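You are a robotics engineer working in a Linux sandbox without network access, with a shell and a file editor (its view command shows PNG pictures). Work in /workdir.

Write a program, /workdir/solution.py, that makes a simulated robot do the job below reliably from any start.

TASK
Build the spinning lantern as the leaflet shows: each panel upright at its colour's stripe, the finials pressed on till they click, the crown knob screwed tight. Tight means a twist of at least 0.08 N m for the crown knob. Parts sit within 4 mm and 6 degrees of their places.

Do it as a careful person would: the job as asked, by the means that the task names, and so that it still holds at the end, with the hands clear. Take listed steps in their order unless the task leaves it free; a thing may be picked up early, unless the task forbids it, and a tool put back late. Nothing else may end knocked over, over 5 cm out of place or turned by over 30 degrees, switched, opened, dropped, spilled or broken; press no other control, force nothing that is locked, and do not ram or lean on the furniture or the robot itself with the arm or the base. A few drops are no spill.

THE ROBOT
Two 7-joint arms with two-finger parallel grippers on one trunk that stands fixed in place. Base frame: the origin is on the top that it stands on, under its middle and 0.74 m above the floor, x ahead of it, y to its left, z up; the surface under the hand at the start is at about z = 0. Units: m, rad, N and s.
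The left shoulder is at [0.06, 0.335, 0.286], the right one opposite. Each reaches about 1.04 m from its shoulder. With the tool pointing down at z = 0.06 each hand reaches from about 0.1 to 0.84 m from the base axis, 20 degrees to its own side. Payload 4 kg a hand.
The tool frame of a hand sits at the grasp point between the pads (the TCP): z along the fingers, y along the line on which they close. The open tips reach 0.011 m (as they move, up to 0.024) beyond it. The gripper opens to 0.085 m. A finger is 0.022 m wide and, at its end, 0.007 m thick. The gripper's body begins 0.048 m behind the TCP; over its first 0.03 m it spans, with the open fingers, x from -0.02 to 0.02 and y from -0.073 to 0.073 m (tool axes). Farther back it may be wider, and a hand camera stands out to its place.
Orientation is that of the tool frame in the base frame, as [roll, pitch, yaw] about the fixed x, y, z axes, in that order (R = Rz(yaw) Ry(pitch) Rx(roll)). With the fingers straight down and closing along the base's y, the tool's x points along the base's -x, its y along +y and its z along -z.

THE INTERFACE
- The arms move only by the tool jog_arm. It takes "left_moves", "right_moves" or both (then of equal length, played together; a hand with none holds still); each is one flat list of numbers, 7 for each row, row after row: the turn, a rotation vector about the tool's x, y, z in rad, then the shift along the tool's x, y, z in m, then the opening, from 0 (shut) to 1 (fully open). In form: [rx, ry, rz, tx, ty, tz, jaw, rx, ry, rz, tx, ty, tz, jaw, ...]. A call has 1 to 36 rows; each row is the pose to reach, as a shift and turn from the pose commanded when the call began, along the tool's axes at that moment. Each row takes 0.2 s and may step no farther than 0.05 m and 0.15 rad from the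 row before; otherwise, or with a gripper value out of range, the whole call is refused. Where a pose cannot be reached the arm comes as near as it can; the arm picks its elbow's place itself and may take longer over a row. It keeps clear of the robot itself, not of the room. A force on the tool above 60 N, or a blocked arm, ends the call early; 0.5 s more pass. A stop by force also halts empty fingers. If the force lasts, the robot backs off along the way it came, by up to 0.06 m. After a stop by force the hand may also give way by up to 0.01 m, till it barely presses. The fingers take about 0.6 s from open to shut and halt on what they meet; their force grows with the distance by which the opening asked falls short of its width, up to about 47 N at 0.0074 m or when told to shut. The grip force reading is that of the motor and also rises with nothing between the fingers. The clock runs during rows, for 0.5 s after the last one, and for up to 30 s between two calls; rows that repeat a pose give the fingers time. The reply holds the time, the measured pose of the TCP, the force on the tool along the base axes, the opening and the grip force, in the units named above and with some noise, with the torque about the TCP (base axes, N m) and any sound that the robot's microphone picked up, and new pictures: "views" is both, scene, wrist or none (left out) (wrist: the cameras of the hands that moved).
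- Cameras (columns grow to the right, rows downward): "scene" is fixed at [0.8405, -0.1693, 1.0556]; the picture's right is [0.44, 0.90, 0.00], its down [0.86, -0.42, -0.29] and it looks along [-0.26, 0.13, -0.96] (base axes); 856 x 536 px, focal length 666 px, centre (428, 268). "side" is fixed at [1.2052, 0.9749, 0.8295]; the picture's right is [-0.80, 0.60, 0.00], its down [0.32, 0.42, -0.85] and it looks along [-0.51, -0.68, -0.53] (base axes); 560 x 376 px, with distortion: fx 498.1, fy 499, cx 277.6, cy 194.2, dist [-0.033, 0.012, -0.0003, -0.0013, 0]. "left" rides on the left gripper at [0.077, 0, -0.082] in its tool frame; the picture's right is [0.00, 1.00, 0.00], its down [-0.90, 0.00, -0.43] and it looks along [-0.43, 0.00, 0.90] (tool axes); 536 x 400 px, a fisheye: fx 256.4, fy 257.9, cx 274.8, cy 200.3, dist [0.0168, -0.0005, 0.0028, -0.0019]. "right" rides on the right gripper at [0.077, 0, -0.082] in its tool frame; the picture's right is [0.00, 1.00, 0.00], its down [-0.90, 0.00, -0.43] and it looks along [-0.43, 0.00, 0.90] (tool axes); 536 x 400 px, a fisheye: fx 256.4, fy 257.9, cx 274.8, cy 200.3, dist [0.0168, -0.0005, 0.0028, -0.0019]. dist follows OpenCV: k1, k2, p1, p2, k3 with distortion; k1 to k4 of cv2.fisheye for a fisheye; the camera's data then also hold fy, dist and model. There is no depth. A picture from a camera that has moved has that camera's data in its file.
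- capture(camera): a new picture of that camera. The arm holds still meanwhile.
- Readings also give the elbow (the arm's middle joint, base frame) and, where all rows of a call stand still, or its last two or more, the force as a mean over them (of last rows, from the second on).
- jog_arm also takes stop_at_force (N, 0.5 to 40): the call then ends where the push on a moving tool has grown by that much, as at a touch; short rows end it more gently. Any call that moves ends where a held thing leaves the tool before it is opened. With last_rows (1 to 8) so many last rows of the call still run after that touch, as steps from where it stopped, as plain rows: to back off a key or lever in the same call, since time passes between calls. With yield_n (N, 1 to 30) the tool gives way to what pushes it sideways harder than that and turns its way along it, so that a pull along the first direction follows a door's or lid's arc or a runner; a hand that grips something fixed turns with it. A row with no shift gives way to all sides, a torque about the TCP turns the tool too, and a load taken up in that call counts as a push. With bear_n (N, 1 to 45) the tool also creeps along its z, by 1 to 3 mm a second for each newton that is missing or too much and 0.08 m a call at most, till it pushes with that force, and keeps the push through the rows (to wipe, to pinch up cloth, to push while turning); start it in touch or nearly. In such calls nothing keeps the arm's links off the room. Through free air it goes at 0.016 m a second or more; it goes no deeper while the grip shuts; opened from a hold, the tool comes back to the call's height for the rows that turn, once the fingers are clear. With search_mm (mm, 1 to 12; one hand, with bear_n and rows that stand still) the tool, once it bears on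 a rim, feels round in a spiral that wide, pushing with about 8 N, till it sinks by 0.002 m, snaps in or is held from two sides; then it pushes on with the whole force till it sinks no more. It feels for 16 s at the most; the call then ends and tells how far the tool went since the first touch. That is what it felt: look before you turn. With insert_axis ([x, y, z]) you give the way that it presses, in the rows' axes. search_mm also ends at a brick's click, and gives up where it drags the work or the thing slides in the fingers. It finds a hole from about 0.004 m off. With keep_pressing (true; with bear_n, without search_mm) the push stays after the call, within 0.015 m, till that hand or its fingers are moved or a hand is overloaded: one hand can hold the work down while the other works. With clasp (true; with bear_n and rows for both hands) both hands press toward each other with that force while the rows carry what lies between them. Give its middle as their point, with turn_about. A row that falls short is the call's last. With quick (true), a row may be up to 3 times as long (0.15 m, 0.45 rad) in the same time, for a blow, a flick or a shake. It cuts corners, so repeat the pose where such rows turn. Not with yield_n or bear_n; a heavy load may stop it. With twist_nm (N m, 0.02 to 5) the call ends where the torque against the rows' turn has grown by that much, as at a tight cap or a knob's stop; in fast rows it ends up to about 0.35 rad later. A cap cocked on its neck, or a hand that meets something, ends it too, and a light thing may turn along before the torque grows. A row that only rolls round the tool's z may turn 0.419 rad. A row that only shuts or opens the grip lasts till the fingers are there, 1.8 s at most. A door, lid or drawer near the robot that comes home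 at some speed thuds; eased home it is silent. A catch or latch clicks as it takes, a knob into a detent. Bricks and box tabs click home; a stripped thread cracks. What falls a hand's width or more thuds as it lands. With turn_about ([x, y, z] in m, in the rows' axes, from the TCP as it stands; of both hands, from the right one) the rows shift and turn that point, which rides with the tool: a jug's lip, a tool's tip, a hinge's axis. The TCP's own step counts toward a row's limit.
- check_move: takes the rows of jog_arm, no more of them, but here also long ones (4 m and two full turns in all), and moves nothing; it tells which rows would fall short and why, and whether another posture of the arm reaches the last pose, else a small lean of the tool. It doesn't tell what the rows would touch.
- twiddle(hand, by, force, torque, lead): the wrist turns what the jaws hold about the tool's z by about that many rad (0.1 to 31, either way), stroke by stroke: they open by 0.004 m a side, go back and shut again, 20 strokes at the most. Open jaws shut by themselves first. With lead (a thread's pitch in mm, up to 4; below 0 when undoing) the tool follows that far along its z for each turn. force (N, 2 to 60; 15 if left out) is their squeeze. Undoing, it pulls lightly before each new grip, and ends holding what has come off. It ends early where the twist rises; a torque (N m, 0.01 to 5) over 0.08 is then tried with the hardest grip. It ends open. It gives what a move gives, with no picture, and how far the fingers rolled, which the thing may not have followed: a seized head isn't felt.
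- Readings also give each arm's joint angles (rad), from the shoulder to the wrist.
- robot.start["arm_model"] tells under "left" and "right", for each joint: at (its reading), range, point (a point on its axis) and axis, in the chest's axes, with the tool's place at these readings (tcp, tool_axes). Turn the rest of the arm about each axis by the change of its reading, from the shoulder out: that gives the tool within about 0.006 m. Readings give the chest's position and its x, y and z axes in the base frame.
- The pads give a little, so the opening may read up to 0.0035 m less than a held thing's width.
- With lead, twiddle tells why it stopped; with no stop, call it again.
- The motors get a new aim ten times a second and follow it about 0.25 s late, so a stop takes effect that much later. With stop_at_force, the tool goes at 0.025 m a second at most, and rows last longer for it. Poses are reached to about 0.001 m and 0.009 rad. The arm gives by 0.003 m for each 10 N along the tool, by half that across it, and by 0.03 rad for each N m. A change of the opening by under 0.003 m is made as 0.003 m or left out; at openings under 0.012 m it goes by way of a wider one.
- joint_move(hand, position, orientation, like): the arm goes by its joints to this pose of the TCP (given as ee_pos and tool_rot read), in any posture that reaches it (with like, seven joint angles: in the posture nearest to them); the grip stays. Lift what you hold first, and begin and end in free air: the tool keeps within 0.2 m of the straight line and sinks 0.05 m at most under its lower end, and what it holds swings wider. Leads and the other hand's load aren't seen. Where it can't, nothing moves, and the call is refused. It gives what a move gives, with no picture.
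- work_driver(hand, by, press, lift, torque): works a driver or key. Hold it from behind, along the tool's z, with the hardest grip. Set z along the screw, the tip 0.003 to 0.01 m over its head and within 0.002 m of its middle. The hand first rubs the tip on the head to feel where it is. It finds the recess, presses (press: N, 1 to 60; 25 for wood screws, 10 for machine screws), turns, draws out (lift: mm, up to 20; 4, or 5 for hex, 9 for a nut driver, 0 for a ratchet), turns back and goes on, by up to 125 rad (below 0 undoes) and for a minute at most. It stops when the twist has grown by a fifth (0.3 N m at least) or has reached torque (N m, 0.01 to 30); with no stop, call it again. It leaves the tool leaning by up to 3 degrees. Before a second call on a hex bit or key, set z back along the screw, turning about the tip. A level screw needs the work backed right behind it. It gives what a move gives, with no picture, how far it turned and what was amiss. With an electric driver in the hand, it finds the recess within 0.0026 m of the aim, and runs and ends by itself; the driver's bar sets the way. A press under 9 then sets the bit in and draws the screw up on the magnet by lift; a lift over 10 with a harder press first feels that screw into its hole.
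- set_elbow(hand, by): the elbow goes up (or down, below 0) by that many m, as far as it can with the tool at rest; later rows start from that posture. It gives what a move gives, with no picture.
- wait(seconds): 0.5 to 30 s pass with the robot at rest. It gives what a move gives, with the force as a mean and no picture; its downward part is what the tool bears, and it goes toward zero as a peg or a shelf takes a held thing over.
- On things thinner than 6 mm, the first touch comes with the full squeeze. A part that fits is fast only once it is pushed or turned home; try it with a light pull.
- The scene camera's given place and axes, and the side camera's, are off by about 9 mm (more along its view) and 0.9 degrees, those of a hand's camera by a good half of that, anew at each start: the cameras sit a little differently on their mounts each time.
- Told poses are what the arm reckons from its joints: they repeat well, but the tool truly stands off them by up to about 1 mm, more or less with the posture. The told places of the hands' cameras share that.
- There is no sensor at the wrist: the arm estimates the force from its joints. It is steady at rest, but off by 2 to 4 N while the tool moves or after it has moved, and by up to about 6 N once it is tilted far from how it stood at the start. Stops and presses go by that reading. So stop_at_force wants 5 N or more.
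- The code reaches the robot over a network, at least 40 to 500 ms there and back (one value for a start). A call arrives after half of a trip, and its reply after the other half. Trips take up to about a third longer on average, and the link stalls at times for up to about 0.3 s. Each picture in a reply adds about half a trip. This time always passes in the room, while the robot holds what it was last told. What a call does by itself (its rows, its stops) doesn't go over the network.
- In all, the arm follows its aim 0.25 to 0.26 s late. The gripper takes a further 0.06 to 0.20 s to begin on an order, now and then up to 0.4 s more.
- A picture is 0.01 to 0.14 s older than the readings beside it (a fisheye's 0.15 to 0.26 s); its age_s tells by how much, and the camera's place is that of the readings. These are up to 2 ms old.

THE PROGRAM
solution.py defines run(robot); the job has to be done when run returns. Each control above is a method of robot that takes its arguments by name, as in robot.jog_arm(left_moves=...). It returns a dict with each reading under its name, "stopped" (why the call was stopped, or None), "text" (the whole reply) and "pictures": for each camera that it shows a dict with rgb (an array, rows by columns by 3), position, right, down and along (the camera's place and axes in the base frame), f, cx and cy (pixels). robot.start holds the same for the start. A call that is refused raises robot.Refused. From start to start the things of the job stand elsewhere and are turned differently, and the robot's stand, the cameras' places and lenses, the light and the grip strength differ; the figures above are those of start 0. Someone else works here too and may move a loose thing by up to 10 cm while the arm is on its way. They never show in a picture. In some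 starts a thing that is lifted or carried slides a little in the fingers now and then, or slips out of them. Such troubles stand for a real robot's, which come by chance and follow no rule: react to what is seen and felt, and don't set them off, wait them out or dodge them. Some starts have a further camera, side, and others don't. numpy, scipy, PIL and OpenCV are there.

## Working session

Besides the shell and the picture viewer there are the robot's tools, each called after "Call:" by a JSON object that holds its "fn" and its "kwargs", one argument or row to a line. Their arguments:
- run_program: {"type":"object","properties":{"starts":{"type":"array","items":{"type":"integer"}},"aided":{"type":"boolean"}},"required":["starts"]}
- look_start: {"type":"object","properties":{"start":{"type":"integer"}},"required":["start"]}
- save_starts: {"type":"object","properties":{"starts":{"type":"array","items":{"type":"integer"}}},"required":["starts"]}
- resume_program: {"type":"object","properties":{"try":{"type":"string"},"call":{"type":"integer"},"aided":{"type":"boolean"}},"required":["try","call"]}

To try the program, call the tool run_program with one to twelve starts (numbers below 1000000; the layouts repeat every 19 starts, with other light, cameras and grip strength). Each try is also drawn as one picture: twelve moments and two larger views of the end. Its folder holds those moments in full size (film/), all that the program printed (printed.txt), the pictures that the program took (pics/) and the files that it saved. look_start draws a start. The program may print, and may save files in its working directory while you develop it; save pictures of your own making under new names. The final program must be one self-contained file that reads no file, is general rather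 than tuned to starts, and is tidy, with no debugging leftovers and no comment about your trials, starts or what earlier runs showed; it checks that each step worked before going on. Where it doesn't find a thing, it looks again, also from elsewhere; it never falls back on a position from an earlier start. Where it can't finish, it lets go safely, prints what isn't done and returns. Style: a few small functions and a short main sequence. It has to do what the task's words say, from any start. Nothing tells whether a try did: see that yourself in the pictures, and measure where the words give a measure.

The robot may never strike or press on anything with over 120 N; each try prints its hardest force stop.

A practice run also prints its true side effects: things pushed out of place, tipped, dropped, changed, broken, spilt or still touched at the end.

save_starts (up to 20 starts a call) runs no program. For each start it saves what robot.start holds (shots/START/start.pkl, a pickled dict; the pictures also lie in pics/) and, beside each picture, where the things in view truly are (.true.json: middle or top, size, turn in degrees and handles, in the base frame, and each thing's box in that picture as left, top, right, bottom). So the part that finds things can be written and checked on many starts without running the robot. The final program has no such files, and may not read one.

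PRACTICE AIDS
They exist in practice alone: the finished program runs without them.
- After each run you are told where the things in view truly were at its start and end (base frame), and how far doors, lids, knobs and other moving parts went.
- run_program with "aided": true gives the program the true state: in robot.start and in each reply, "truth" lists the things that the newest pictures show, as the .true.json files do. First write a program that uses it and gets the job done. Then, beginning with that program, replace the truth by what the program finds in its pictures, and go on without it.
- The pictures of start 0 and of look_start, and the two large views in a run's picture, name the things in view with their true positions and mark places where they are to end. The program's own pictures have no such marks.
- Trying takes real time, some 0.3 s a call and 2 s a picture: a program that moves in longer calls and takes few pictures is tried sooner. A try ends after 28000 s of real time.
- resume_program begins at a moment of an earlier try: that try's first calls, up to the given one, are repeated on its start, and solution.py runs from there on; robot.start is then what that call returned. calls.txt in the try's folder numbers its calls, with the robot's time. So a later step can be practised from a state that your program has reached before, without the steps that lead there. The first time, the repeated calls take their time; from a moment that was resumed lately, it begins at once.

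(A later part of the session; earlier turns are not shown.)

View /tmp/a.png

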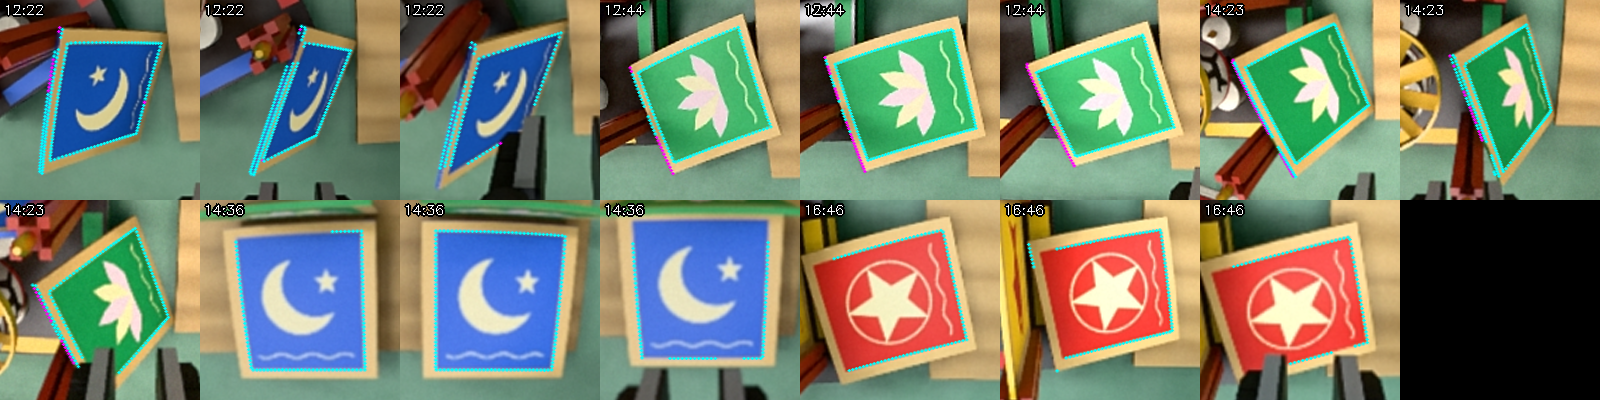

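```bash
cd /workdir; wc -l src/*; cat src/a_geom.py src/b_parts.py src/d_arm.py
```

```text
  133 src/a_geom.py
   69 src/b_parts.py
  170 src/c_vision.py
  191 src/c_zfind.py
  154 src/d_arm.py
  226 src/e_bench.py
  125 src/f_plan.py
  351 src/g_job.py
 1419 total
"""Builds the spinning lantern, step by step as its leaflet shows.

Every part is a few convex solids. Their outlines are fitted to the hand cameras' pictures, which
gives each part's pose where it lies, in the fingers and on the lantern.
"""
from contextlib import suppress
from itertools import product

import cv2
import numpy as np
from scipy.spatial import ConvexHull
from scipy.spatial.distance import cdist
from scipy.spatial.transform import Rotation

MM = 0.001
DEG = np.pi / 180
UP = np.array([0.0, 0.0, 1.0])


# ---------------------------------------------------------------- poses (4 x 4 matrices)

def unit(v):
    return v / (np.linalg.norm(v, axis=-1, keepdims=True) + 1e-12)


def shift(x=0.0, y=0.0, z=0.0):
    pose = np.eye(4)
    pose[:3, 3] = x, y, z
    return pose


def turn(x=0.0, y=0.0, z=0.0):
    pose = np.eye(4)
    pose[:3, :3] = Rotation.from_rotvec([x, y, z]).as_matrix()
    return pose


def from_six(six):
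    return shift(*six[:3]) @ turn(*six[3:])


def to_six(pose):
    return np.r_[pose[:3, 3], Rotation.from_matrix(pose[:3, :3]).as_rotvec()]


def inv(pose):
    return np.linalg.inv(pose)


def apply(pose, points):
    return np.asarray(points) @ pose[:3, :3].T + pose[:3, 3]


def yaw_of(pose):
    return np.arctan2(pose[1, 0] - pose[0, 1], pose[0, 0] + pose[1, 1])


def tilt_of(pose):
    return np.arccos(np.clip(pose[2, 2], -1, 1))


def wrap(angle, period=2 * np.pi):
    return (angle + period / 2) % period - period / 2


# ---------------------------------------------------------------- convex solids

class Solid:
    """A convex piece of one tint. Without a tint it only hides what is behind it."""

    def __init__(self, points, tint):
        self.points, self.tint = np.asarray(points, float), tint
        self.planes = np.unique(ConvexHull(self.points).equations.round(7), axis=0)

    def spans(self, height):
        return self.points[:, 2].min() <= height <= self.points[:, 2].max()

    def distance(self, points):
        """How far the points are outside, at least."""
        return (points @ self.planes[:, :3].T + self.planes[:, 3]).max(-1)

    def entry(self, eye, rays):
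        """How far each ray goes till it enters the solid (infinite if it misses)."""
        speed = rays @ self.planes[:, :3].T
        reach = -(self.planes[:, :3] @ eye + self.planes[:, 3]) / np.where(np.abs(speed) < 1e-9, 1e-9, speed)
        first = np.where(speed <= -1e-9, reach, -np.inf).max(1)
        last = np.where(speed > -1e-9, reach, np.inf).min(1)
        return np.where((first <= last) & (last > 0), first, np.inf)

    def rim(self, eye, spacing):
        """Points on the outline as seen from the eye, with the direction out of it."""
        rays = self.points - eye
        ahead = unit(rays.mean(0))
        across = np.linalg.svd(ahead[None])[2][1:]
        flat = rays @ across.T / np.maximum(rays @ ahead, 1e-3)[:, None]
        order = cv2.convexHull(flat.astype(np.float32), returnPoints=False).ravel()
        loop = self.points[np.r_[order, order[0]]]
        steps = np.linalg.norm(np.diff(unit(loop - eye), axis=0), axis=1) + 1e-9
        along = np.r_[0, np.cumsum(steps)]
        at = np.linspace(0, along[-1], max(12, int(along[-1] / spacing)), endpoint=False) + 1e-6
        side = np.searchsorted(along, at) - 1
        edge = loop[side + 1] - loop[side]
        points = loop[side] + edge * ((at - along[side]) / steps[side])[:, None]
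        out = unit(np.cross(points - eye, edge))
        return points, out * np.sign(-out @ ahead)[:, None]


def block(tint, x, y, z, pose=np.eye(4)):
    """A box between the given limits, in mm."""
    return Solid(apply(pose, np.array(np.meshgrid(x, y, z)).reshape(3, -1).T * MM), tint)


def lathe(tint, *profile, at=(0, 0)):
    """A turned solid from (radius, height) pairs, in mm."""
    ring = np.exp(2j * np.pi * np.arange(32) / 32)
    points = [np.c_[at[0] + r * ring.real, at[1] + r * ring.imag, np.full(32, z)] for r, z in profile]
    return Solid(np.vstack(points) * MM, tint)


def disc(tint, radius, low, high, at=(0, 0)):
    return lathe(tint, (radius, low), (radius, high), at=at)


def skin(solids, spacing=5 * MM):
    """Points strewn over the solids' faces."""
    points = []
    for solid in solids:
        for face in solid.points[ConvexHull(solid.points).simplices]:
            count = int(np.ptp(face, axis=0).max() / spacing) + 1
            shares = np.array([(a, b, count - a - b) for a in range(count + 1) for b in range(count + 1 - a)]) / count
            points.append(shares @ face)
    points = np.vstack(points)
    return points[np.unique((points / spacing).round(), axis=0, return_index=True)[1]]


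# ---------------------------------------------------------------- the parts (sizes in mm, origin under the middle)

class Part:
    """A kind of part.

    slices are the heights at which it is searched for and period the turn after which it looks the same (0 if it is round).
    It is gripped across width, with the finger tips at the height tips and told to close by squeeze more than that.
    rack is the height at which it waits in a rack, if it does, cover what hides it there, and lean how far it may be tilted where it waits.
    """

    def __init__(self, name, solids, slices, width=0, tips=0, squeeze=6, period=0, rack=None, cover=(), lean=1):
        self.name, self.solids, self.slices = name, solids, np.array(slices) * MM
        self.width, self.tips, self.squeeze, self.period, self.lean = width * MM, tips * MM, squeeze * MM, period * DEG, lean
        self.racked, self.level, self.cover = rack is not None, (5 if rack is None else rack) * MM, list(cover)
        self.bulk = Solid(np.vstack([solid.points for solid in solids]), None)
        self.size, self.tint = np.ptp(self.bulk.points, axis=0), next(solid.tint for solid in solids if solid.tint)
        self.flat = self.size[0] < 5 * MM
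        self.skin = skin(solids)


QUARTERS = [turn(z=k * np.pi / 2) for k in range(4)]
STRIPES = dict(zip(("yellow", "green", "blue", "red"), QUARTERS))
CORNERS = [(55, 55), (-55, 55), (-55, -55), (55, -55)]


def panel(tint):
    faces = [block(tint, (1.5, 1.55), (-40.5, 40.5), (7, 99), side) for side in QUARTERS[::2]]
    solids = faces + [block(None, (-1.5, 1.5), (-49, 49), (0, 104.95)), block(tint, (-1.5, 1.5), (-49, 49), (104.95, 105))]
    cover = [block(None, (1.5, 2.2), (-40.5, 40.5), (0, 24), side) for side in QUARTERS[::2]]
    return Part(tint + " panel", solids, [30, 85, 95, 104.98], width=3, tips=61, period=180, rack=8, cover=cover, lean=2)


PLINTH = Part("plinth", [block(None, (-78, 78), (-78, 78), (0, 25.9))] + [block(tint, (61, 75), (-42, 42), (25.9, 26), side) for tint, side in STRIPES.items()],
              [25.95], period=360, rack=0, lean=0.01)
LIGHT = Part("tea light", [disc("white", 15, 0, 21.5), lathe("gold", (2, 21.5), (3.3, 26), (0.5, 34))], [8, 20], width=30, tips=10, squeeze=4, lean=12)
SPINDLE = Part("spindle", [disc("steel", 5, 0, 59), disc("white", 8, 59, 62), lathe("steel", (2.5, 62), (2.5, 115), (1, 119))],
               [61], width=5, tips=68, rack=8, lean=2)
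DRUM = Part("drum", [disc("white", 28.2, 0, 39.9), disc("dark", 26, 39.9, 39.95), disc("bright", 6.8, 39.95, 40), disc("dark", 3, 40, 40.05)],
            [20, 39.92], width=56, tips=8, squeeze=4, lean=5)
VANE = Part("vane wheel", [disc("gold", 35.4, 0, 6.7), disc(None, 8, 0, 20.5), disc("dark", 2.9, 20.5, 20.55)], [4], width=16, tips=10, lean=3)
POST = Part("post", [block(None, (-5, 5), (-5, 5), (0, 16)), block("red", (-9, 9), (-9, 9), (16, 126.4)), lathe("gold", (3.4, 126.4), (3.4, 138.9), (1.8, 142.5))],
            [30, 75, 120, 135], width=18, tips=86, period=90, rack=10)
PANELS = {tint: panel(tint) for tint in ("blue", "green", "yellow", "red")}
ROOF = Part("roof frame", [disc("red", 12, 0, 20), disc("gold", 3, 20, 30)] + [disc("red", 11.5, 0, 6, at=corner) for corner in CORNERS]
            + [block("red", x, y, (0, 6), side) for side in QUARTERS for x, y in (((49.2, 60.8), (-55, 55)), ((0, 55), (-3.5, 3.5)))],
            [4], width=24, tips=9, period=90, lean=4)
FINIAL = Part("finial", [lathe("gold", (8, 0), (8, 13.8), (0.7, 22))], [7], width=16, tips=3)
KNOB = Part("crown knob", [disc("gold", 13, 0, 15), lathe("gold", (7, 15), (10.2, 25.7), (0.7, 37.3))], [10], width=26, tips=3)
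KIT = {POST: 4, ROOF: 1, DRUM: 1, VANE: 1, **dict.fromkeys(PANELS.values(), 1), LIGHT: 2, SPINDLE: 1, KNOB: 1, FINIAL: 4}

# The hand without its fingers, in the tool frame.
HAND = [block(None, (-31, 31), (-43, 43), (-100, -63)), disc(None, 39, -150, -90), disc(None, 48, -360, -150),
        block(None, (-62, -30), (-22, 22), (-118, -68)), block(None, (30, 96), (-18, 18), (-112, -76)), block(None, (30, 92), (-46, 46), (-200, -135))]


def finger_reach(gap):
    """How far the finger tips stand beyond the TCP; they swing forward as they close."""
    return 57.15 * MM * np.sqrt(1 - ((gap / 2 - 5 * MM) / (57.15 * MM)) ** 2) - 32.6 * MM


def fingers(gap):
    """Both fingers with their links, in the tool frame."""
    tip, pad = finger_reach(gap) / MM, gap / 2 / MM
    sections = ([(11, pad, pad + 7, tip), (11, pad, pad + 14, tip - 38)],
                [(14, pad + 1, pad + 22, tip - 35), (19.5, pad + 1, pad + 30, tip - 50), (19.5, 7, 63 + 0.25 * pad, -75)])
    return [Solid(apply(side, np.array([(x, y, z) for half, *ys, z in section for x in (-half, half) for y in ys]) * MM), None)
            for side in QUARTERS[::2] for section in sections]


# ---------------------------------------------------------------- arms

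WIDEST = 0.085
DOWN = turn(y=np.pi)
MOUNT = shift(0.077, 0, -0.0815) @ turn(y=-25.5 * DEG) @ turn(z=np.pi / 2)
UPPER_ARM, FOREARM, WRIST = 0.421, 0.314, 0.31
HULL = skin(HAND + fingers(WIDEST), 25 * MM)


def hand_pose(position, yaw):
    """The fingers straight down; at yaw 0 the camera is on the robot's side."""
    return shift(*position) @ turn(z=yaw) @ DOWN


def upright(pose):
    return hand_pose(pose[:3, 3], yaw_of(pose @ DOWN))


def raised(pose, height):
    return shift(z=height) @ pose


def apart(hand, other):
    """How much room there is between two hands."""
    return cdist(apply(hand, HULL), apply(other, HULL)).min()


class Arm:
    """One arm with its gripper and camera. aim is the pose that it was last told, bound how far to the right its wrist may go."""

    def __init__(self, robot, name, readings):
        self.robot, self.name, self.readings = robot, name, readings
        self.side = 1 if name == "left" else -1
        self.shoulder = np.array([0.06, 0.335 * self.side, 0.286])
        self.rest, self.bound = hand_pose((0.34, 0.36 * self.side, 0.36), np.pi), -0.4
        self.camera, self.opening, self.load, self.heard = MOUNT, WIDEST, None, ""
        self.aim = self.pose

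    def read(self, reply):
        """Takes in a reply, whose readings both arms share; gives why the call stopped, if it did."""
        self.reply = reply  #DBG
        self.readings.update(reply)
        self.heard += str(reply.get("heard") or "")
        return reply["stopped"] or ""

    @property
    def pose(self):
        return shift(*self.readings[self.name + "_ee_pos"]) @ turn(*Rotation.from_euler("xyz", self.readings[self.name + "_tool_rot"]).as_rotvec())

    @property
    def gap(self):
        return self.readings[self.name + "_finger_gap"]

    @property
    def held(self):
        """The load where it is now."""
        return Thing(self.load.part, self.pose @ self.load.pose)

    @property
    def swivel(self):
        """How far the elbow has swung out of the upright plane through shoulder and wrist."""
        span = unit(apply(self.pose, (0, 0, -WRIST)) - self.shoulder)
        left, elbow = unit(np.cross(UP, span)), self.readings[self.name + "_elbow"] - self.shoulder
        return np.arctan2(elbow @ left, elbow @ np.cross(span, left))

    def posture(self, pose):
        """With the elbow up: the wrist's distance and bearing from the shoulder, its bend, and its twist from mid-travel."""
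        span = apply(pose, (0, 0, -WRIST)) - self.shoulder
        stretch, bearing = np.linalg.norm(span), np.arctan2(span[1], span[0])
        slope = np.arcsin(span[2] / stretch) - np.arccos(np.clip((stretch ** 2 + FOREARM ** 2 - UPPER_ARM ** 2) / (2 * stretch * FOREARM), -1, 1))
        forearm = np.array([np.cos(bearing), np.sin(bearing), np.tan(slope)]) * np.cos(slope) @ pose[:3, :3]
        return stretch, bearing, np.arccos(np.clip(forearm[2], -1, 1)), np.arctan2(forearm[1], forearm[0])

    def strain(self, pose):
        """0 for an easy pose, 10 and more for one at the arm's limits or out of bounds; twisting swings the elbow out."""
        stretch, _, bend, twist = self.posture(pose)
        return (np.interp(stretch, (0.35, 0.42, 0.66, 0.7, 0.722, 0.735, 0.9), (10, 0, 0, 0.3, 1.5, 10, 50))
                + np.interp(bend, (0.25, 0.5, 1.8, 1.95, 2.05), (10, 0, 0, 1, 10))
                + np.interp(abs(twist), (0, 1.6, 2.3, 2.55, 2.7), (0, 0.05, 0.25, 1, 10))
                + np.interp(self.bound - apply(pose, (0, 0, -WRIST))[1] + 0.1 * max(0, twist), (-0.07, 0, 0.04), (0, 0.6, 10)))

    def play(self, poses, **options):
        """Runs through the poses; tells whether it stopped early."""
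        rows = [np.r_[to_six(inv(self.aim) @ pose)[[3, 4, 5, 0, 1, 2]], self.opening / WIDEST] for pose in poses]
        reason = self.read(self.robot.jog_arm(**{self.name + "_moves": np.concatenate(rows).tolist()}, **options))
        miss = to_six(inv(poses[-1]) @ self.pose)
        stopped = bool(reason) or np.linalg.norm(miss[:3]) > 12 * MM or np.linalg.norm(miss[3:]) > 4 * DEG
        if "row's line" in reason:
            line = [pose for first, last in zip([self.aim] + poses, poses) for pose in self.path(first, last, 0.3 * MM)]
            self.aim = min(line, key=lambda pose: np.linalg.norm((pose - self.pose)[:3, 3]))
        else:
            self.aim = self.pose if stopped else poses[-1]
        st(self, 'play%d %s' % (len(poses), {k: v for k, v in options.items() if k != 'insert_axis'} or ''), stopped and not reason)  #DBG
        return stopped

    def path(self, start, goal, step):
        """Poses along a straight line, with the wrist turning the way that stays within its travel."""
        change = np.subtract(self.posture(upright(goal)), self.posture(upright(start)))
        yaw = change[1] + change[3]
        lean = to_six(inv(start) @ turn(z=-yaw) @ goal)[3:]
        line = goal[:3, 3] - start[:3, 3]
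        count = int(max(np.linalg.norm(line) / step, (abs(yaw) + np.linalg.norm(lean)) / 0.145)) + 1
        poses = []
        for part in np.arange(1, count + 1) / count:
            poses.append(turn(z=yaw * part) @ start @ turn(*lean * part))
            poses[-1][:3, 3] = start[:3, 3] + line * part
        return poses

    def through(self, goals, step):
        """Poses from the aim through the goals, with a pause at each."""
        return [pose for start, goal in zip([self.aim, *goals], goals) for pose in self.path(start, goal, step) + [goal]]

    def move(self, *goals, step=0.045):
        """Goes through the goals in straight lines, more gently with a load, and keeps the elbow up; tells whether it got there."""
        poses = self.through(goals, min(step, 0.025) if self.load else step)
        turned = np.cumsum(np.abs(wrap(np.diff([yaw_of(pose @ DOWN) for pose in [self.aim] + poses]))))
        legs = turned // 1.1 + np.arange(len(poses)) // 36
        for leg in np.unique(legs):
            if self.play([pose for pose, own in zip(poses, legs == leg) if own]):
                return False
            if abs(self.swivel) > 0.28:
                before = self.swivel  #DBG
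                self.read(self.robot.set_elbow(hand=self.name, by=0.15))
                st(self, 'ELBOW %.2f -> %.2f' % (before, self.swivel))  #DBG
        error = to_six(inv(self.aim) @ self.pose)
        self.aim = self.aim @ from_six(error * (1 if np.linalg.norm(error[:3]) > 1.5 * MM else 0.3))
        return True

    def feel(self, *legs, force=8):
        """Goes down through the legs, each a goal and a step for each row, till it touches; tells whether it did."""
        poses = [self.aim]
        for goal, step in legs:
            if goal[2, 3] < poses[-1][2, 3]:
                poses += self.path(poses[-1], goal, step)
        touched = any(self.play(poses[first:first + 36], stop_at_force=force) for first in range(1, len(poses), 36))
        lag = (self.pose - self.aim)[2, 3]
        if lag > 2.5 * MM:
            self.aim = raised(self.aim, lag)
        return touched or lag > 2.5 * MM

    def grip(self, opening):
        self.opening = float(np.clip(opening, 0, WIDEST))
        self.play([self.aim])

    def holds(self, part):
        return self.readings[self.name + "_gripper_force"] > 3 and 0.5 * part.width < self.gap < part.width + 1.5 * MM

    def snap(self):
        view = View(self.robot.capture(camera=self.name)["pictures"][self.name], self.pose @ self.camera)
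        view.tool, view.hands = self.pose, [(fingers(self.gap), self.pose)]
        keep(self, view)  #DBG
        return view.behind([])
```

```bash
cd /workdir; cat src/e_bench.py src/f_plan.py
```

```text
# ---------------------------------------------------------------- the bench

FIELD = np.array([[0.1, -0.7], [0.9, 0.8]])
BOARD = 8 * MM
HAND_SKIN = skin(HAND, 9 * MM)
SLOTS = [block(None, (-130, 130), (-65, 195), (0, 8))] + [block(None, (x - 12, x + 12), (-38, 38), (0, 20)) for x in (-87, -29, 29, 87)]
TRAY = [block(None, (-130, 130), (-15, 15), (0, 26)), block(None, (-130, 130), (15, 229), (0, 8))]
ON_TRAY = (POST, SPINDLE, ROOF, FINIAL, KNOB)
ROOM = 0.04  # between the two hands
LOOSE = 25 * MM  # a loose part may have been moved to anywhere, so nothing travels lower than over this height


class Trouble(Exception):
    """A step that can't be finished."""


def cells(points):
    return tuple(((points[:, :2].clip(*FIELD) - FIELD[0]) / CELL).round().astype(int).T)


def survey_poses(arm):
    near, far = (0.22, 0.44) if arm.side > 0 else (-0.12, -0.32)
    return [hand_pose((x, y, 0.22), np.pi) for x, y in ((0.64, near), (0.5, near), (0.5, far), (0.64, far))]


def half_table(arm):
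    return TABLE.clip((0, -0.05), None) if arm.side > 0 else TABLE.clip(None, (1, 0.15))


def rested(part, pose):
    """The pose, set down on the table or on a board if it is nearly there."""
    lowest = apply(pose, part.bulk.points)[:, 2].min()
    error = lowest - (BOARD if lowest > BOARD / 2 else 0)
    return pose if part.racked or abs(error) > 3 * MM else raised(pose, -error)


def stairs(line, levels, step):
    """Corners that keep a line of poses above its levels; they rise by about a step at a time."""
    levels = np.maximum.accumulate(levels)
    treads, corners = (levels[-1] - levels) // step, []
    for tread in np.unique(treads)[::-1]:
        first, last = np.flatnonzero(treads == tread)[[0, -1]]
        corners += [raised(pose, max(0, levels[last] - pose[2, 3])) for pose in (line[max(first - 1, 0)], line[last])]
    return corners


def row_pose(things):
    """The middle and the direction of a row of things that runs away from the robot."""
    row = np.array([thing.pose[:2, 3] for thing in things])
    along = np.linalg.svd(row - row.mean(0))[2][0]
    return shift(*(row.min(0) + row.max(0)) / 2) @ turn(z=np.arctan(along[1] / along[0]))


class Bench:
    """The arms and all that stands before them."""

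    def __init__(self, robot):
        readings = dict(robot.start)
        self.robot, self.arms = robot, [Arm(robot, name, readings) for name in ("right", "left")]
        self.plinth, self.board, self.loose, self.built, self.doubtful = None, None, [], [], []
        # The leaflet leans back from the near edge of the work.
        x = np.arange(FIELD[0, 0], FIELD[1, 0] + CELL, CELL)
        self.ground = np.tile(np.interp(x, (0.27, 0.405), (0.28, 0))[:, None], cells(FIELD)[1][1] + 1).astype(np.float32)

    def other(self, arm):
        return self.arms[arm.side < 0]

    def near(self, thing):
        """The things that may hide a thing."""
        return [other for other in self.built[1:] + self.loose if other is not thing and np.linalg.norm(other.middle - thing.middle) < 0.17]

    def move_lantern(self, pose):
        change = pose @ inv(self.plinth.pose)
        for thing in self.built:
            thing.pose = change @ thing.pose

    def add_fixture(self, solids, pose):
        points = apply(pose, skin(solids, CELL / 2))
        np.maximum.at(self.ground, cells(points), points[:, 2])

    def relief(self, margin, without=()):
        """The height of everything over each spot, widened by the margin. Till they are found, parts may stand anywhere."""
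        heights = np.maximum(self.ground, 0 if self.built else 0.155)
        for thing in self.loose + self.built + self.doubtful:
            if thing not in without:
                np.maximum.at(heights, cells(thing.skin), thing.skin[:, 2])
        size = 2 * round(margin / CELL) + 1
        return cv2.dilate(heights, cv2.getStructuringElement(cv2.MORPH_ELLIPSE, (size, size)))

    def way(self, arm, goal):
        """Corners up, across and down to the goal, or to as near over it as is safe, even for a load that has slid in the fingers.

        A load is raised only where it has to be. Half way the hand straightens and draws in if the direct way strains the arm."""
        relief = np.maximum(self.relief(14 * MM), LOOSE)
        body = np.vstack([HAND_SKIN, skin(fingers(arm.gap)), skin(fingers(arm.opening))])
        droop = np.zeros(len(body))
        if arm.load:
            depth = arm.held.skin[:, 2].max() - apply(arm.pose, skin(fingers(arm.gap)))[:, 2].min()
            body, droop = np.vstack([body, arm.load.skin]), np.r_[droop, np.full(len(arm.load.skin), 0.7 * depth)]

        def safe_level(pose):
            points = apply(pose, body)
            return 14 * MM + pose[2, 3] + np.max(relief[cells(points)] + droop - points[:, 2])

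        goal = raised(goal, max(0, safe_level(goal) - goal[2, 3]))
        direct = arm.path(arm.aim, goal, 0.015)
        middle = upright(direct[len(direct) // 2])
        inward = unit(arm.shoulder - middle[:3, 3]) * (1, 1, 0)
        ways = []
        for vias in ([], [middle], [shift(*inward * 0.05) @ middle]):
            corners = [arm.aim]
            for end in (*vias, goal):
                end = raised(end, min(0, (corners[-1] - end)[2, 3])) if arm.load else end
                line = [corners[-1]] + arm.path(corners[-1], end, 0.015)
                corners += stairs(line, [safe_level(pose) for pose in line], 0.03 if arm.load else 1)
            corners = [corner for corner, after in zip(corners, corners[1:] + [goal]) if not np.allclose(corner, after) and corner is not arm.aim] + [goal]
            ways.append((max(0.3, *map(arm.strain, arm.through(corners, 0.03))) + 0.1 * len(vias), corners))
        return min(ways, key=lambda way: way[0])[1]

    def travel(self, arm, goal):
        """Takes a hand to the goal; the other one first goes to rest if it is in the way."""
        other = self.other(arm)
        for attempt in range(3):
            corners = self.way(arm, goal)
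            crowded = attempt or min(apart(pose, other.aim) for pose in arm.through(corners, 0.03)) < ROOM
            if crowded and goal is not arm.rest and not other.load:
                self.travel(other, other.rest)
            if arm.move(*corners) or (arm.load and not arm.holds(arm.load.part)):
                return
            arm.move(raised(arm.aim, 0.02))
        raise Trouble(f"the {arm.name} arm's way is blocked")

    def park(self):
        for arm in self.arms:
            self.travel(arm, arm.rest)

    def look_from(self, arm, poses):
        views = []
        for pose in poses:
            self.travel(arm, pose)
            views.append(arm.snap())
        return views

    def calibrate(self, arm, seed):
        """Looks at the plinth from all round and at the arm's side of the table, and fits the plinth and the hand camera's seat.

        Gives the views, or none if the plinth is not near the seed."""
        ring = [hand_pose(seed[:3, 3] + (0, 0, height), yaw * DEG * arm.side) @ shift(x=-back)
                for yaw, height, back in ((25, 0.26, 0), (100, 0.22, 0.02), (265, 0.22, 0.02), (180, 0.2, 0.04))]
        views = self.look_from(arm, ring)
        starts = likely_places(views, PLINTH, around(seed[:3, 3], 0.14), 1)
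        found = refit(views, PLINTH, starts[0], (14, 12, 8, 6)) if starts else None
        if not found or np.linalg.norm((found.pose - seed)[:2, 3]) > 0.03:
            return self.calibrate(arm, found.pose) if found and found.support > 0.15 else []
        arm.move(raised(ring[-1], -0.09))
        views.append(arm.snap())
        arm.move(ring[-1])
        views += self.look_from(arm, survey_poses(arm))
        found, camera = fit_camera(views, found.pose)
        log('calibrated', arm.name, s6(found.pose), found.support, s6(inv(MOUNT) @ camera))  #DBG
        if found.support < 0.6:
            return []
        self.plinth, arm.camera = Thing(PLINTH, found.pose), camera
        return views

    def survey(self):
        """Finds the plinth and the loose parts."""
        self.park()
        picture = self.robot.capture(camera="scene")["pictures"]["scene"]
        camera = np.vstack([np.array([picture[key] for key in ("right", "down", "along", "position")]).T, (0, 0, 0, 1)])
        seeds, views = likely_places([View(picture, camera)], PLINTH, TABLE, 3), {}
        for arm in self.arms:
            views[arm] = next(filter(None, (self.calibrate(arm, seed) for seed in seeds)), None)
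            if not views[arm]:
                raise Trouble("the plinth was not found")
            seeds = [self.plinth.pose] + seeds
        self.built = [self.plinth]
        for part in KIT:
            for arm in self.arms_for(part):
                self.note(part, views[arm], half_table(arm))
        for part in (POST, SPINDLE, *PANELS.values()):
            if self.missing(part):
                self.look_for(part)
        self.add_racks()

    def arms_for(self, part):
        return self.arms[::-1] if part in ON_TRAY else self.arms

    def add_racks(self):
        """The panels stand in slots on a board, with a cabinet beyond them, and the posts squarely in a row along the edge of a tray."""
        panels, posts = ([thing for thing in self.loose if thing.part in kinds] for kinds in (PANELS.values(), (POST, SPINDLE)))
        if len(panels) < 3 or len(posts) < 3:
            raise Trouble("the panels and posts were not found")
        self.board, tray = row_pose(panels), row_pose(posts)
        self.add_fixture(SLOTS, self.board)
        self.add_fixture(TRAY, tray)
        for arm in self.arms:
            arm.bound = self.board[1, 3] - 0.18
        for thing in posts:
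            thing.pose = thing.pose @ turn(z=yaw_of(inv(thing.pose) @ tray) * (thing.part is POST))

    def missing(self, part):
        return KIT[part] - sum(thing.part is part for thing in self.loose + self.built)

    def note(self, part, views, zone):
        """Adds the missing parts of a kind that the views show in the zone, and gives them."""
        things = search(views, part, zone, self.loose + self.built, self.missing(part)) if self.missing(part) else []
        for thing in things:
            log('found', part.name, s6(thing.pose), round(thing.support, 2))  #DBG
            thing.pose = rested(part, thing.pose)
        self.loose += things
        return things

    def look_for(self, part, point=None):
        """Searches for missing parts of a kind, round a point, if there is one, and then all over the table; gives those it finds."""
        things = []
        if point is not None:
            spots = [np.r_[point[:2] + step, 0.19].clip((0.47, self.arms[0].bound + 0.05, 0), (0.66, 0.5, 1))
                     for step in ((-0.06, -0.05), (-0.06, 0.05), (0.02, 0))]
            views = self.look_from(self.arms[int(point[1] > self.plinth.pose[1, 3])], [hand_pose(spot, np.pi) for spot in spots])
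            things = self.note(part, views, around(point, 0.15).clip(*TABLE))
        for arm in self.arms_for(part):
            things = things or self.note(part, self.look_from(arm, survey_poses(arm)), half_table(arm))
        return things


# ---------------------------------------------------------------- planning a grip

PAD = 11 * MM  # half a finger's width
PINCH = 8 * MM  # from the finger tips to the middle of the grip
PLAY = 12 * MM  # by which the fingers open wider than a part
CROWDING = {2 * MM: 8, 4 * MM: 1.5, 8 * MM: 0.5, 14 * MM: 0.15}  # the cost of coming so near to another thing
CARRY = 0.17  # the height at which a part passes over all others
ROCK = 18 * DEG  # from this tilt a small round part rocks onto its foot by itself


class Plan:
    """Which arm takes a thing, its hand's pose in the thing's frame, and the thing's pose at the goal."""

    def __init__(self, cost, arm, thing, grip, goal):
        self.cost, self.arm, self.thing, self.grip, self.goal = cost, arm, thing, grip, goal


class Rating:
    """Rates a hand's pose by the strain on the arm and by how near the open hand comes to other things.

    Behind a panel there is just room for a finger, so the drum and its wheel don't count there."""

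    def __init__(self, bench, thing, carry):
        passed = [thing] + [other for other in bench.built if other.part in (DRUM, VANE) and thing.part.flat]
        self.reliefs, self.carry = [(bench.relief(margin, passed), cost) for margin, cost in CROWDING.items()], carry
        self.body = np.vstack([HAND_SKIN, skin(fingers(thing.part.width + PLAY), 4 * MM)])
        self.headroom = np.where(np.arange(len(self.body)) < len(HAND_SKIN), 20 * MM, -0.5 * MM)

    def __call__(self, arm, pose, grip):
        hand = pose @ grip
        strain = max(arm.strain(hand), arm.strain(raised(hand, max(0, self.carry - pose[2, 3]))))
        if strain > 20:
            return strain + 10
        points = apply(hand, self.body)
        spots, heights = cells(points), points[:, 2] - self.headroom
        return strain + 3 * abs(hand[2, 1]) + sum(cost for relief, cost in self.reliefs if np.any(relief[spots] > heights))


def crossing(arm, pose):
    """The cost of reaching over to the other arm's side."""
    return np.interp(pose[1, 3] * arm.side, (-0.45, -0.3, 0, 0.1), (10, 2, 0.2, 0))


def grip_pose(part, yaw, lean, aside):
    """The hand's pose in the part's frame, leaning about the line on which the fingers close."""
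    tips = shift(aside, 0, part.tips + PAD * abs(np.sin(lean))) @ shift(x=-PINCH * np.sin(lean))
    return turn(z=yaw) @ tips @ turn(y=lean) @ DOWN @ shift(z=-finger_reach(part.width))


def grip_sets(part):
    """Lists of grips that differ in their yaw alone, each with its cost and those yaws. A deep grip is the safer one."""
    yaws = np.array([90, 270] if part.flat else range(0, 360, 90 if part is POST else 15)) * DEG
    for lean in (0,) if part is KNOB else (0, 10, -10, 20, -20, 30, -30, 40, -40):
        for aside, higher in product((20 * MM, -20 * MM), (0, 7 * MM, 19 * MM)) if part.flat else [(0, 0)]:
            cost = (lean / 30) ** 2 * (1.3 if lean > 0 else 1) + 60 * higher
            yield cost, yaws, [raised(grip_pose(part, yaw, lean * DEG, aside), higher) for yaw in yaws]


def plan_carry(bench, thing, goal):
    """The easiest way to bring a standing thing to the goal, or to a pose that looks the same."""
    rate, period, plans = Rating(bench, thing, CARRY), thing.part.period, []
    for arm in bench.arms:
        for cost, yaws, grips in grip_sets(thing.part):
            cost += crossing(arm, thing.pose)
            if not plans or cost < min(plan.cost for plan in plans):
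                take, put = (np.array([rate(arm, pose, grip) for grip in grips]) for pose in (thing.pose, goal))
                turns = yaws - yaws[:, None]
                costs = take[:, None] + put + (1000 * np.abs(wrap(turns, period)) if period else 0)
                first, last = np.unravel_index(costs.argmin(), costs.shape)
                plans.append(Plan(cost + costs.min(), arm, thing, grips[first], goal @ turn(z=turns[first, last])))
    return min(plans, key=lambda plan: plan.cost)


def belly_down(pose):
    """A round part's pose, turned about its axis so that its x points up."""
    return pose @ turn(z=np.arctan2(pose[2, 1], pose[2, 0]))


def lying_grips(part, tilts, edges):
    """Grips on a lying part, in its belly-down frame, with the wrist tilted toward its tip and the fingers' edge so far from its foot."""
    for tilt, edge in zip(tilts, edges):
        up = PAD * abs(np.sin(tilt)) - 7 * MM
        for flip in (0, np.pi):
            yield shift(up, 0, edge + PAD * np.cos(tilt)) @ turn(y=np.pi / 2 - tilt) @ DOWN @ turn(z=flip) @ shift(z=-finger_reach(part.width))


def free_spots(bench, thing):
    """The nearest places on the boards with room for a part, else the place where it lies."""
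    spots = np.array([(x, y, BOARD) for x in np.arange(0.46, 0.66, 0.03) for y in np.arange(-0.4, 0.55, 0.03)])
    lowest = cv2.erode(bench.ground, np.ones((25, 25)))
    spots = spots[(bench.relief(24 * MM + thing.part.size.max() / 2, [thing])[cells(spots)] < BOARD + MM) & (lowest[cells(spots)] > BOARD - MM)]
    spots = spots[np.linalg.norm(spots - thing.middle, axis=1).argsort()[:12]]
    return [shift(*spot) for spot in spots] or [shift(*thing.middle[:2], thing.skin[:, 2].min())]


def plan_stand(bench, thing):
    """The easiest way to set a lying round part on its foot, or else to lay it down where that can be done."""
    part, rate, plans = thing.part, Rating(bench, thing, 0.05), []
    thing.pose, spots = belly_down(thing.pose), free_spots(bench, thing)
    tipped = shift(x=-part.width / 2) @ turn(y=-ROCK) @ shift(x=part.width / 2)
    standing = [spot @ turn(z=yaw * DEG) @ tipped for spot in spots for yaw in range(0, 360, 30)]
    lying = [spot @ shift(z=part.width / 2) @ turn(z=-np.pi / 2) @ turn(y=-np.pi / 2) for spot in spots]
    tilts = np.array([22, 30, 38, 46]) * DEG
    edges = (2 * MM - (part.width / 2 - 7 * MM + 2 * PAD * np.sin(tilts)) * np.sin(ROCK)) / np.cos(ROCK)
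    options = [(0, lying_grips(part, tilts, edges), standing)]
    options += [(2.5 + 100 * edge, lying_grips(part, np.arange(-30, 31, 15) * DEG, [edge] * 5), lying) for edge in (-3 * MM, 2 * MM, 6 * MM)]
    for cost, grips, goals in options:
        takes = [(cost + crossing(arm, thing.pose) + rate(arm, thing.pose, grip), arm, grip) for grip in grips for arm in bench.arms]
        for take, arm, grip in sorted(takes, key=lambda take: take[0])[:4]:
            plans += [Plan(take + crossing(arm, goal) + rate(arm, goal, grip), arm, thing, grip, goal) for goal in goals]
    return min(plans, key=lambda plan: plan.cost)


def plan_watch(watcher, hands, target):
    """A pose from which a hand's camera sees a target under the other hand, best along the line on which that one's fingers close."""
    options = []
    for bearing, distance, height, side in product(np.arange(30, 151, 15) * DEG * watcher.side, (0.2, 0.24, 0.28), (0.15, 0.22), (1, -1)):
        out, height = np.array([np.cos(bearing), np.sin(bearing), 0]), height + max(0, 0.12 - target[2])
        roll = turn(x=side * (np.arctan2(distance, height) - 33 * DEG))
        pose = hand_pose(target + out * distance + UP * height, bearing - side * np.pi / 2) @ roll @ shift(-0.037, 0, 0.0815)
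        crowding = np.interp(min(apart(pose, hand) for hand in hands), (ROOM, 1.5 * ROOM), (20, 0)) + np.interp(pose[0, 3], (0.33, 0.38), (5, 0))
        options.append((watcher.strain(pose) + crowding + 5 * np.hypot(distance, height) - 3 * min(0.85, abs(out @ hands[-1][:3, 1])), pose))
    return min(options, key=lambda option: option[0])[1]
```

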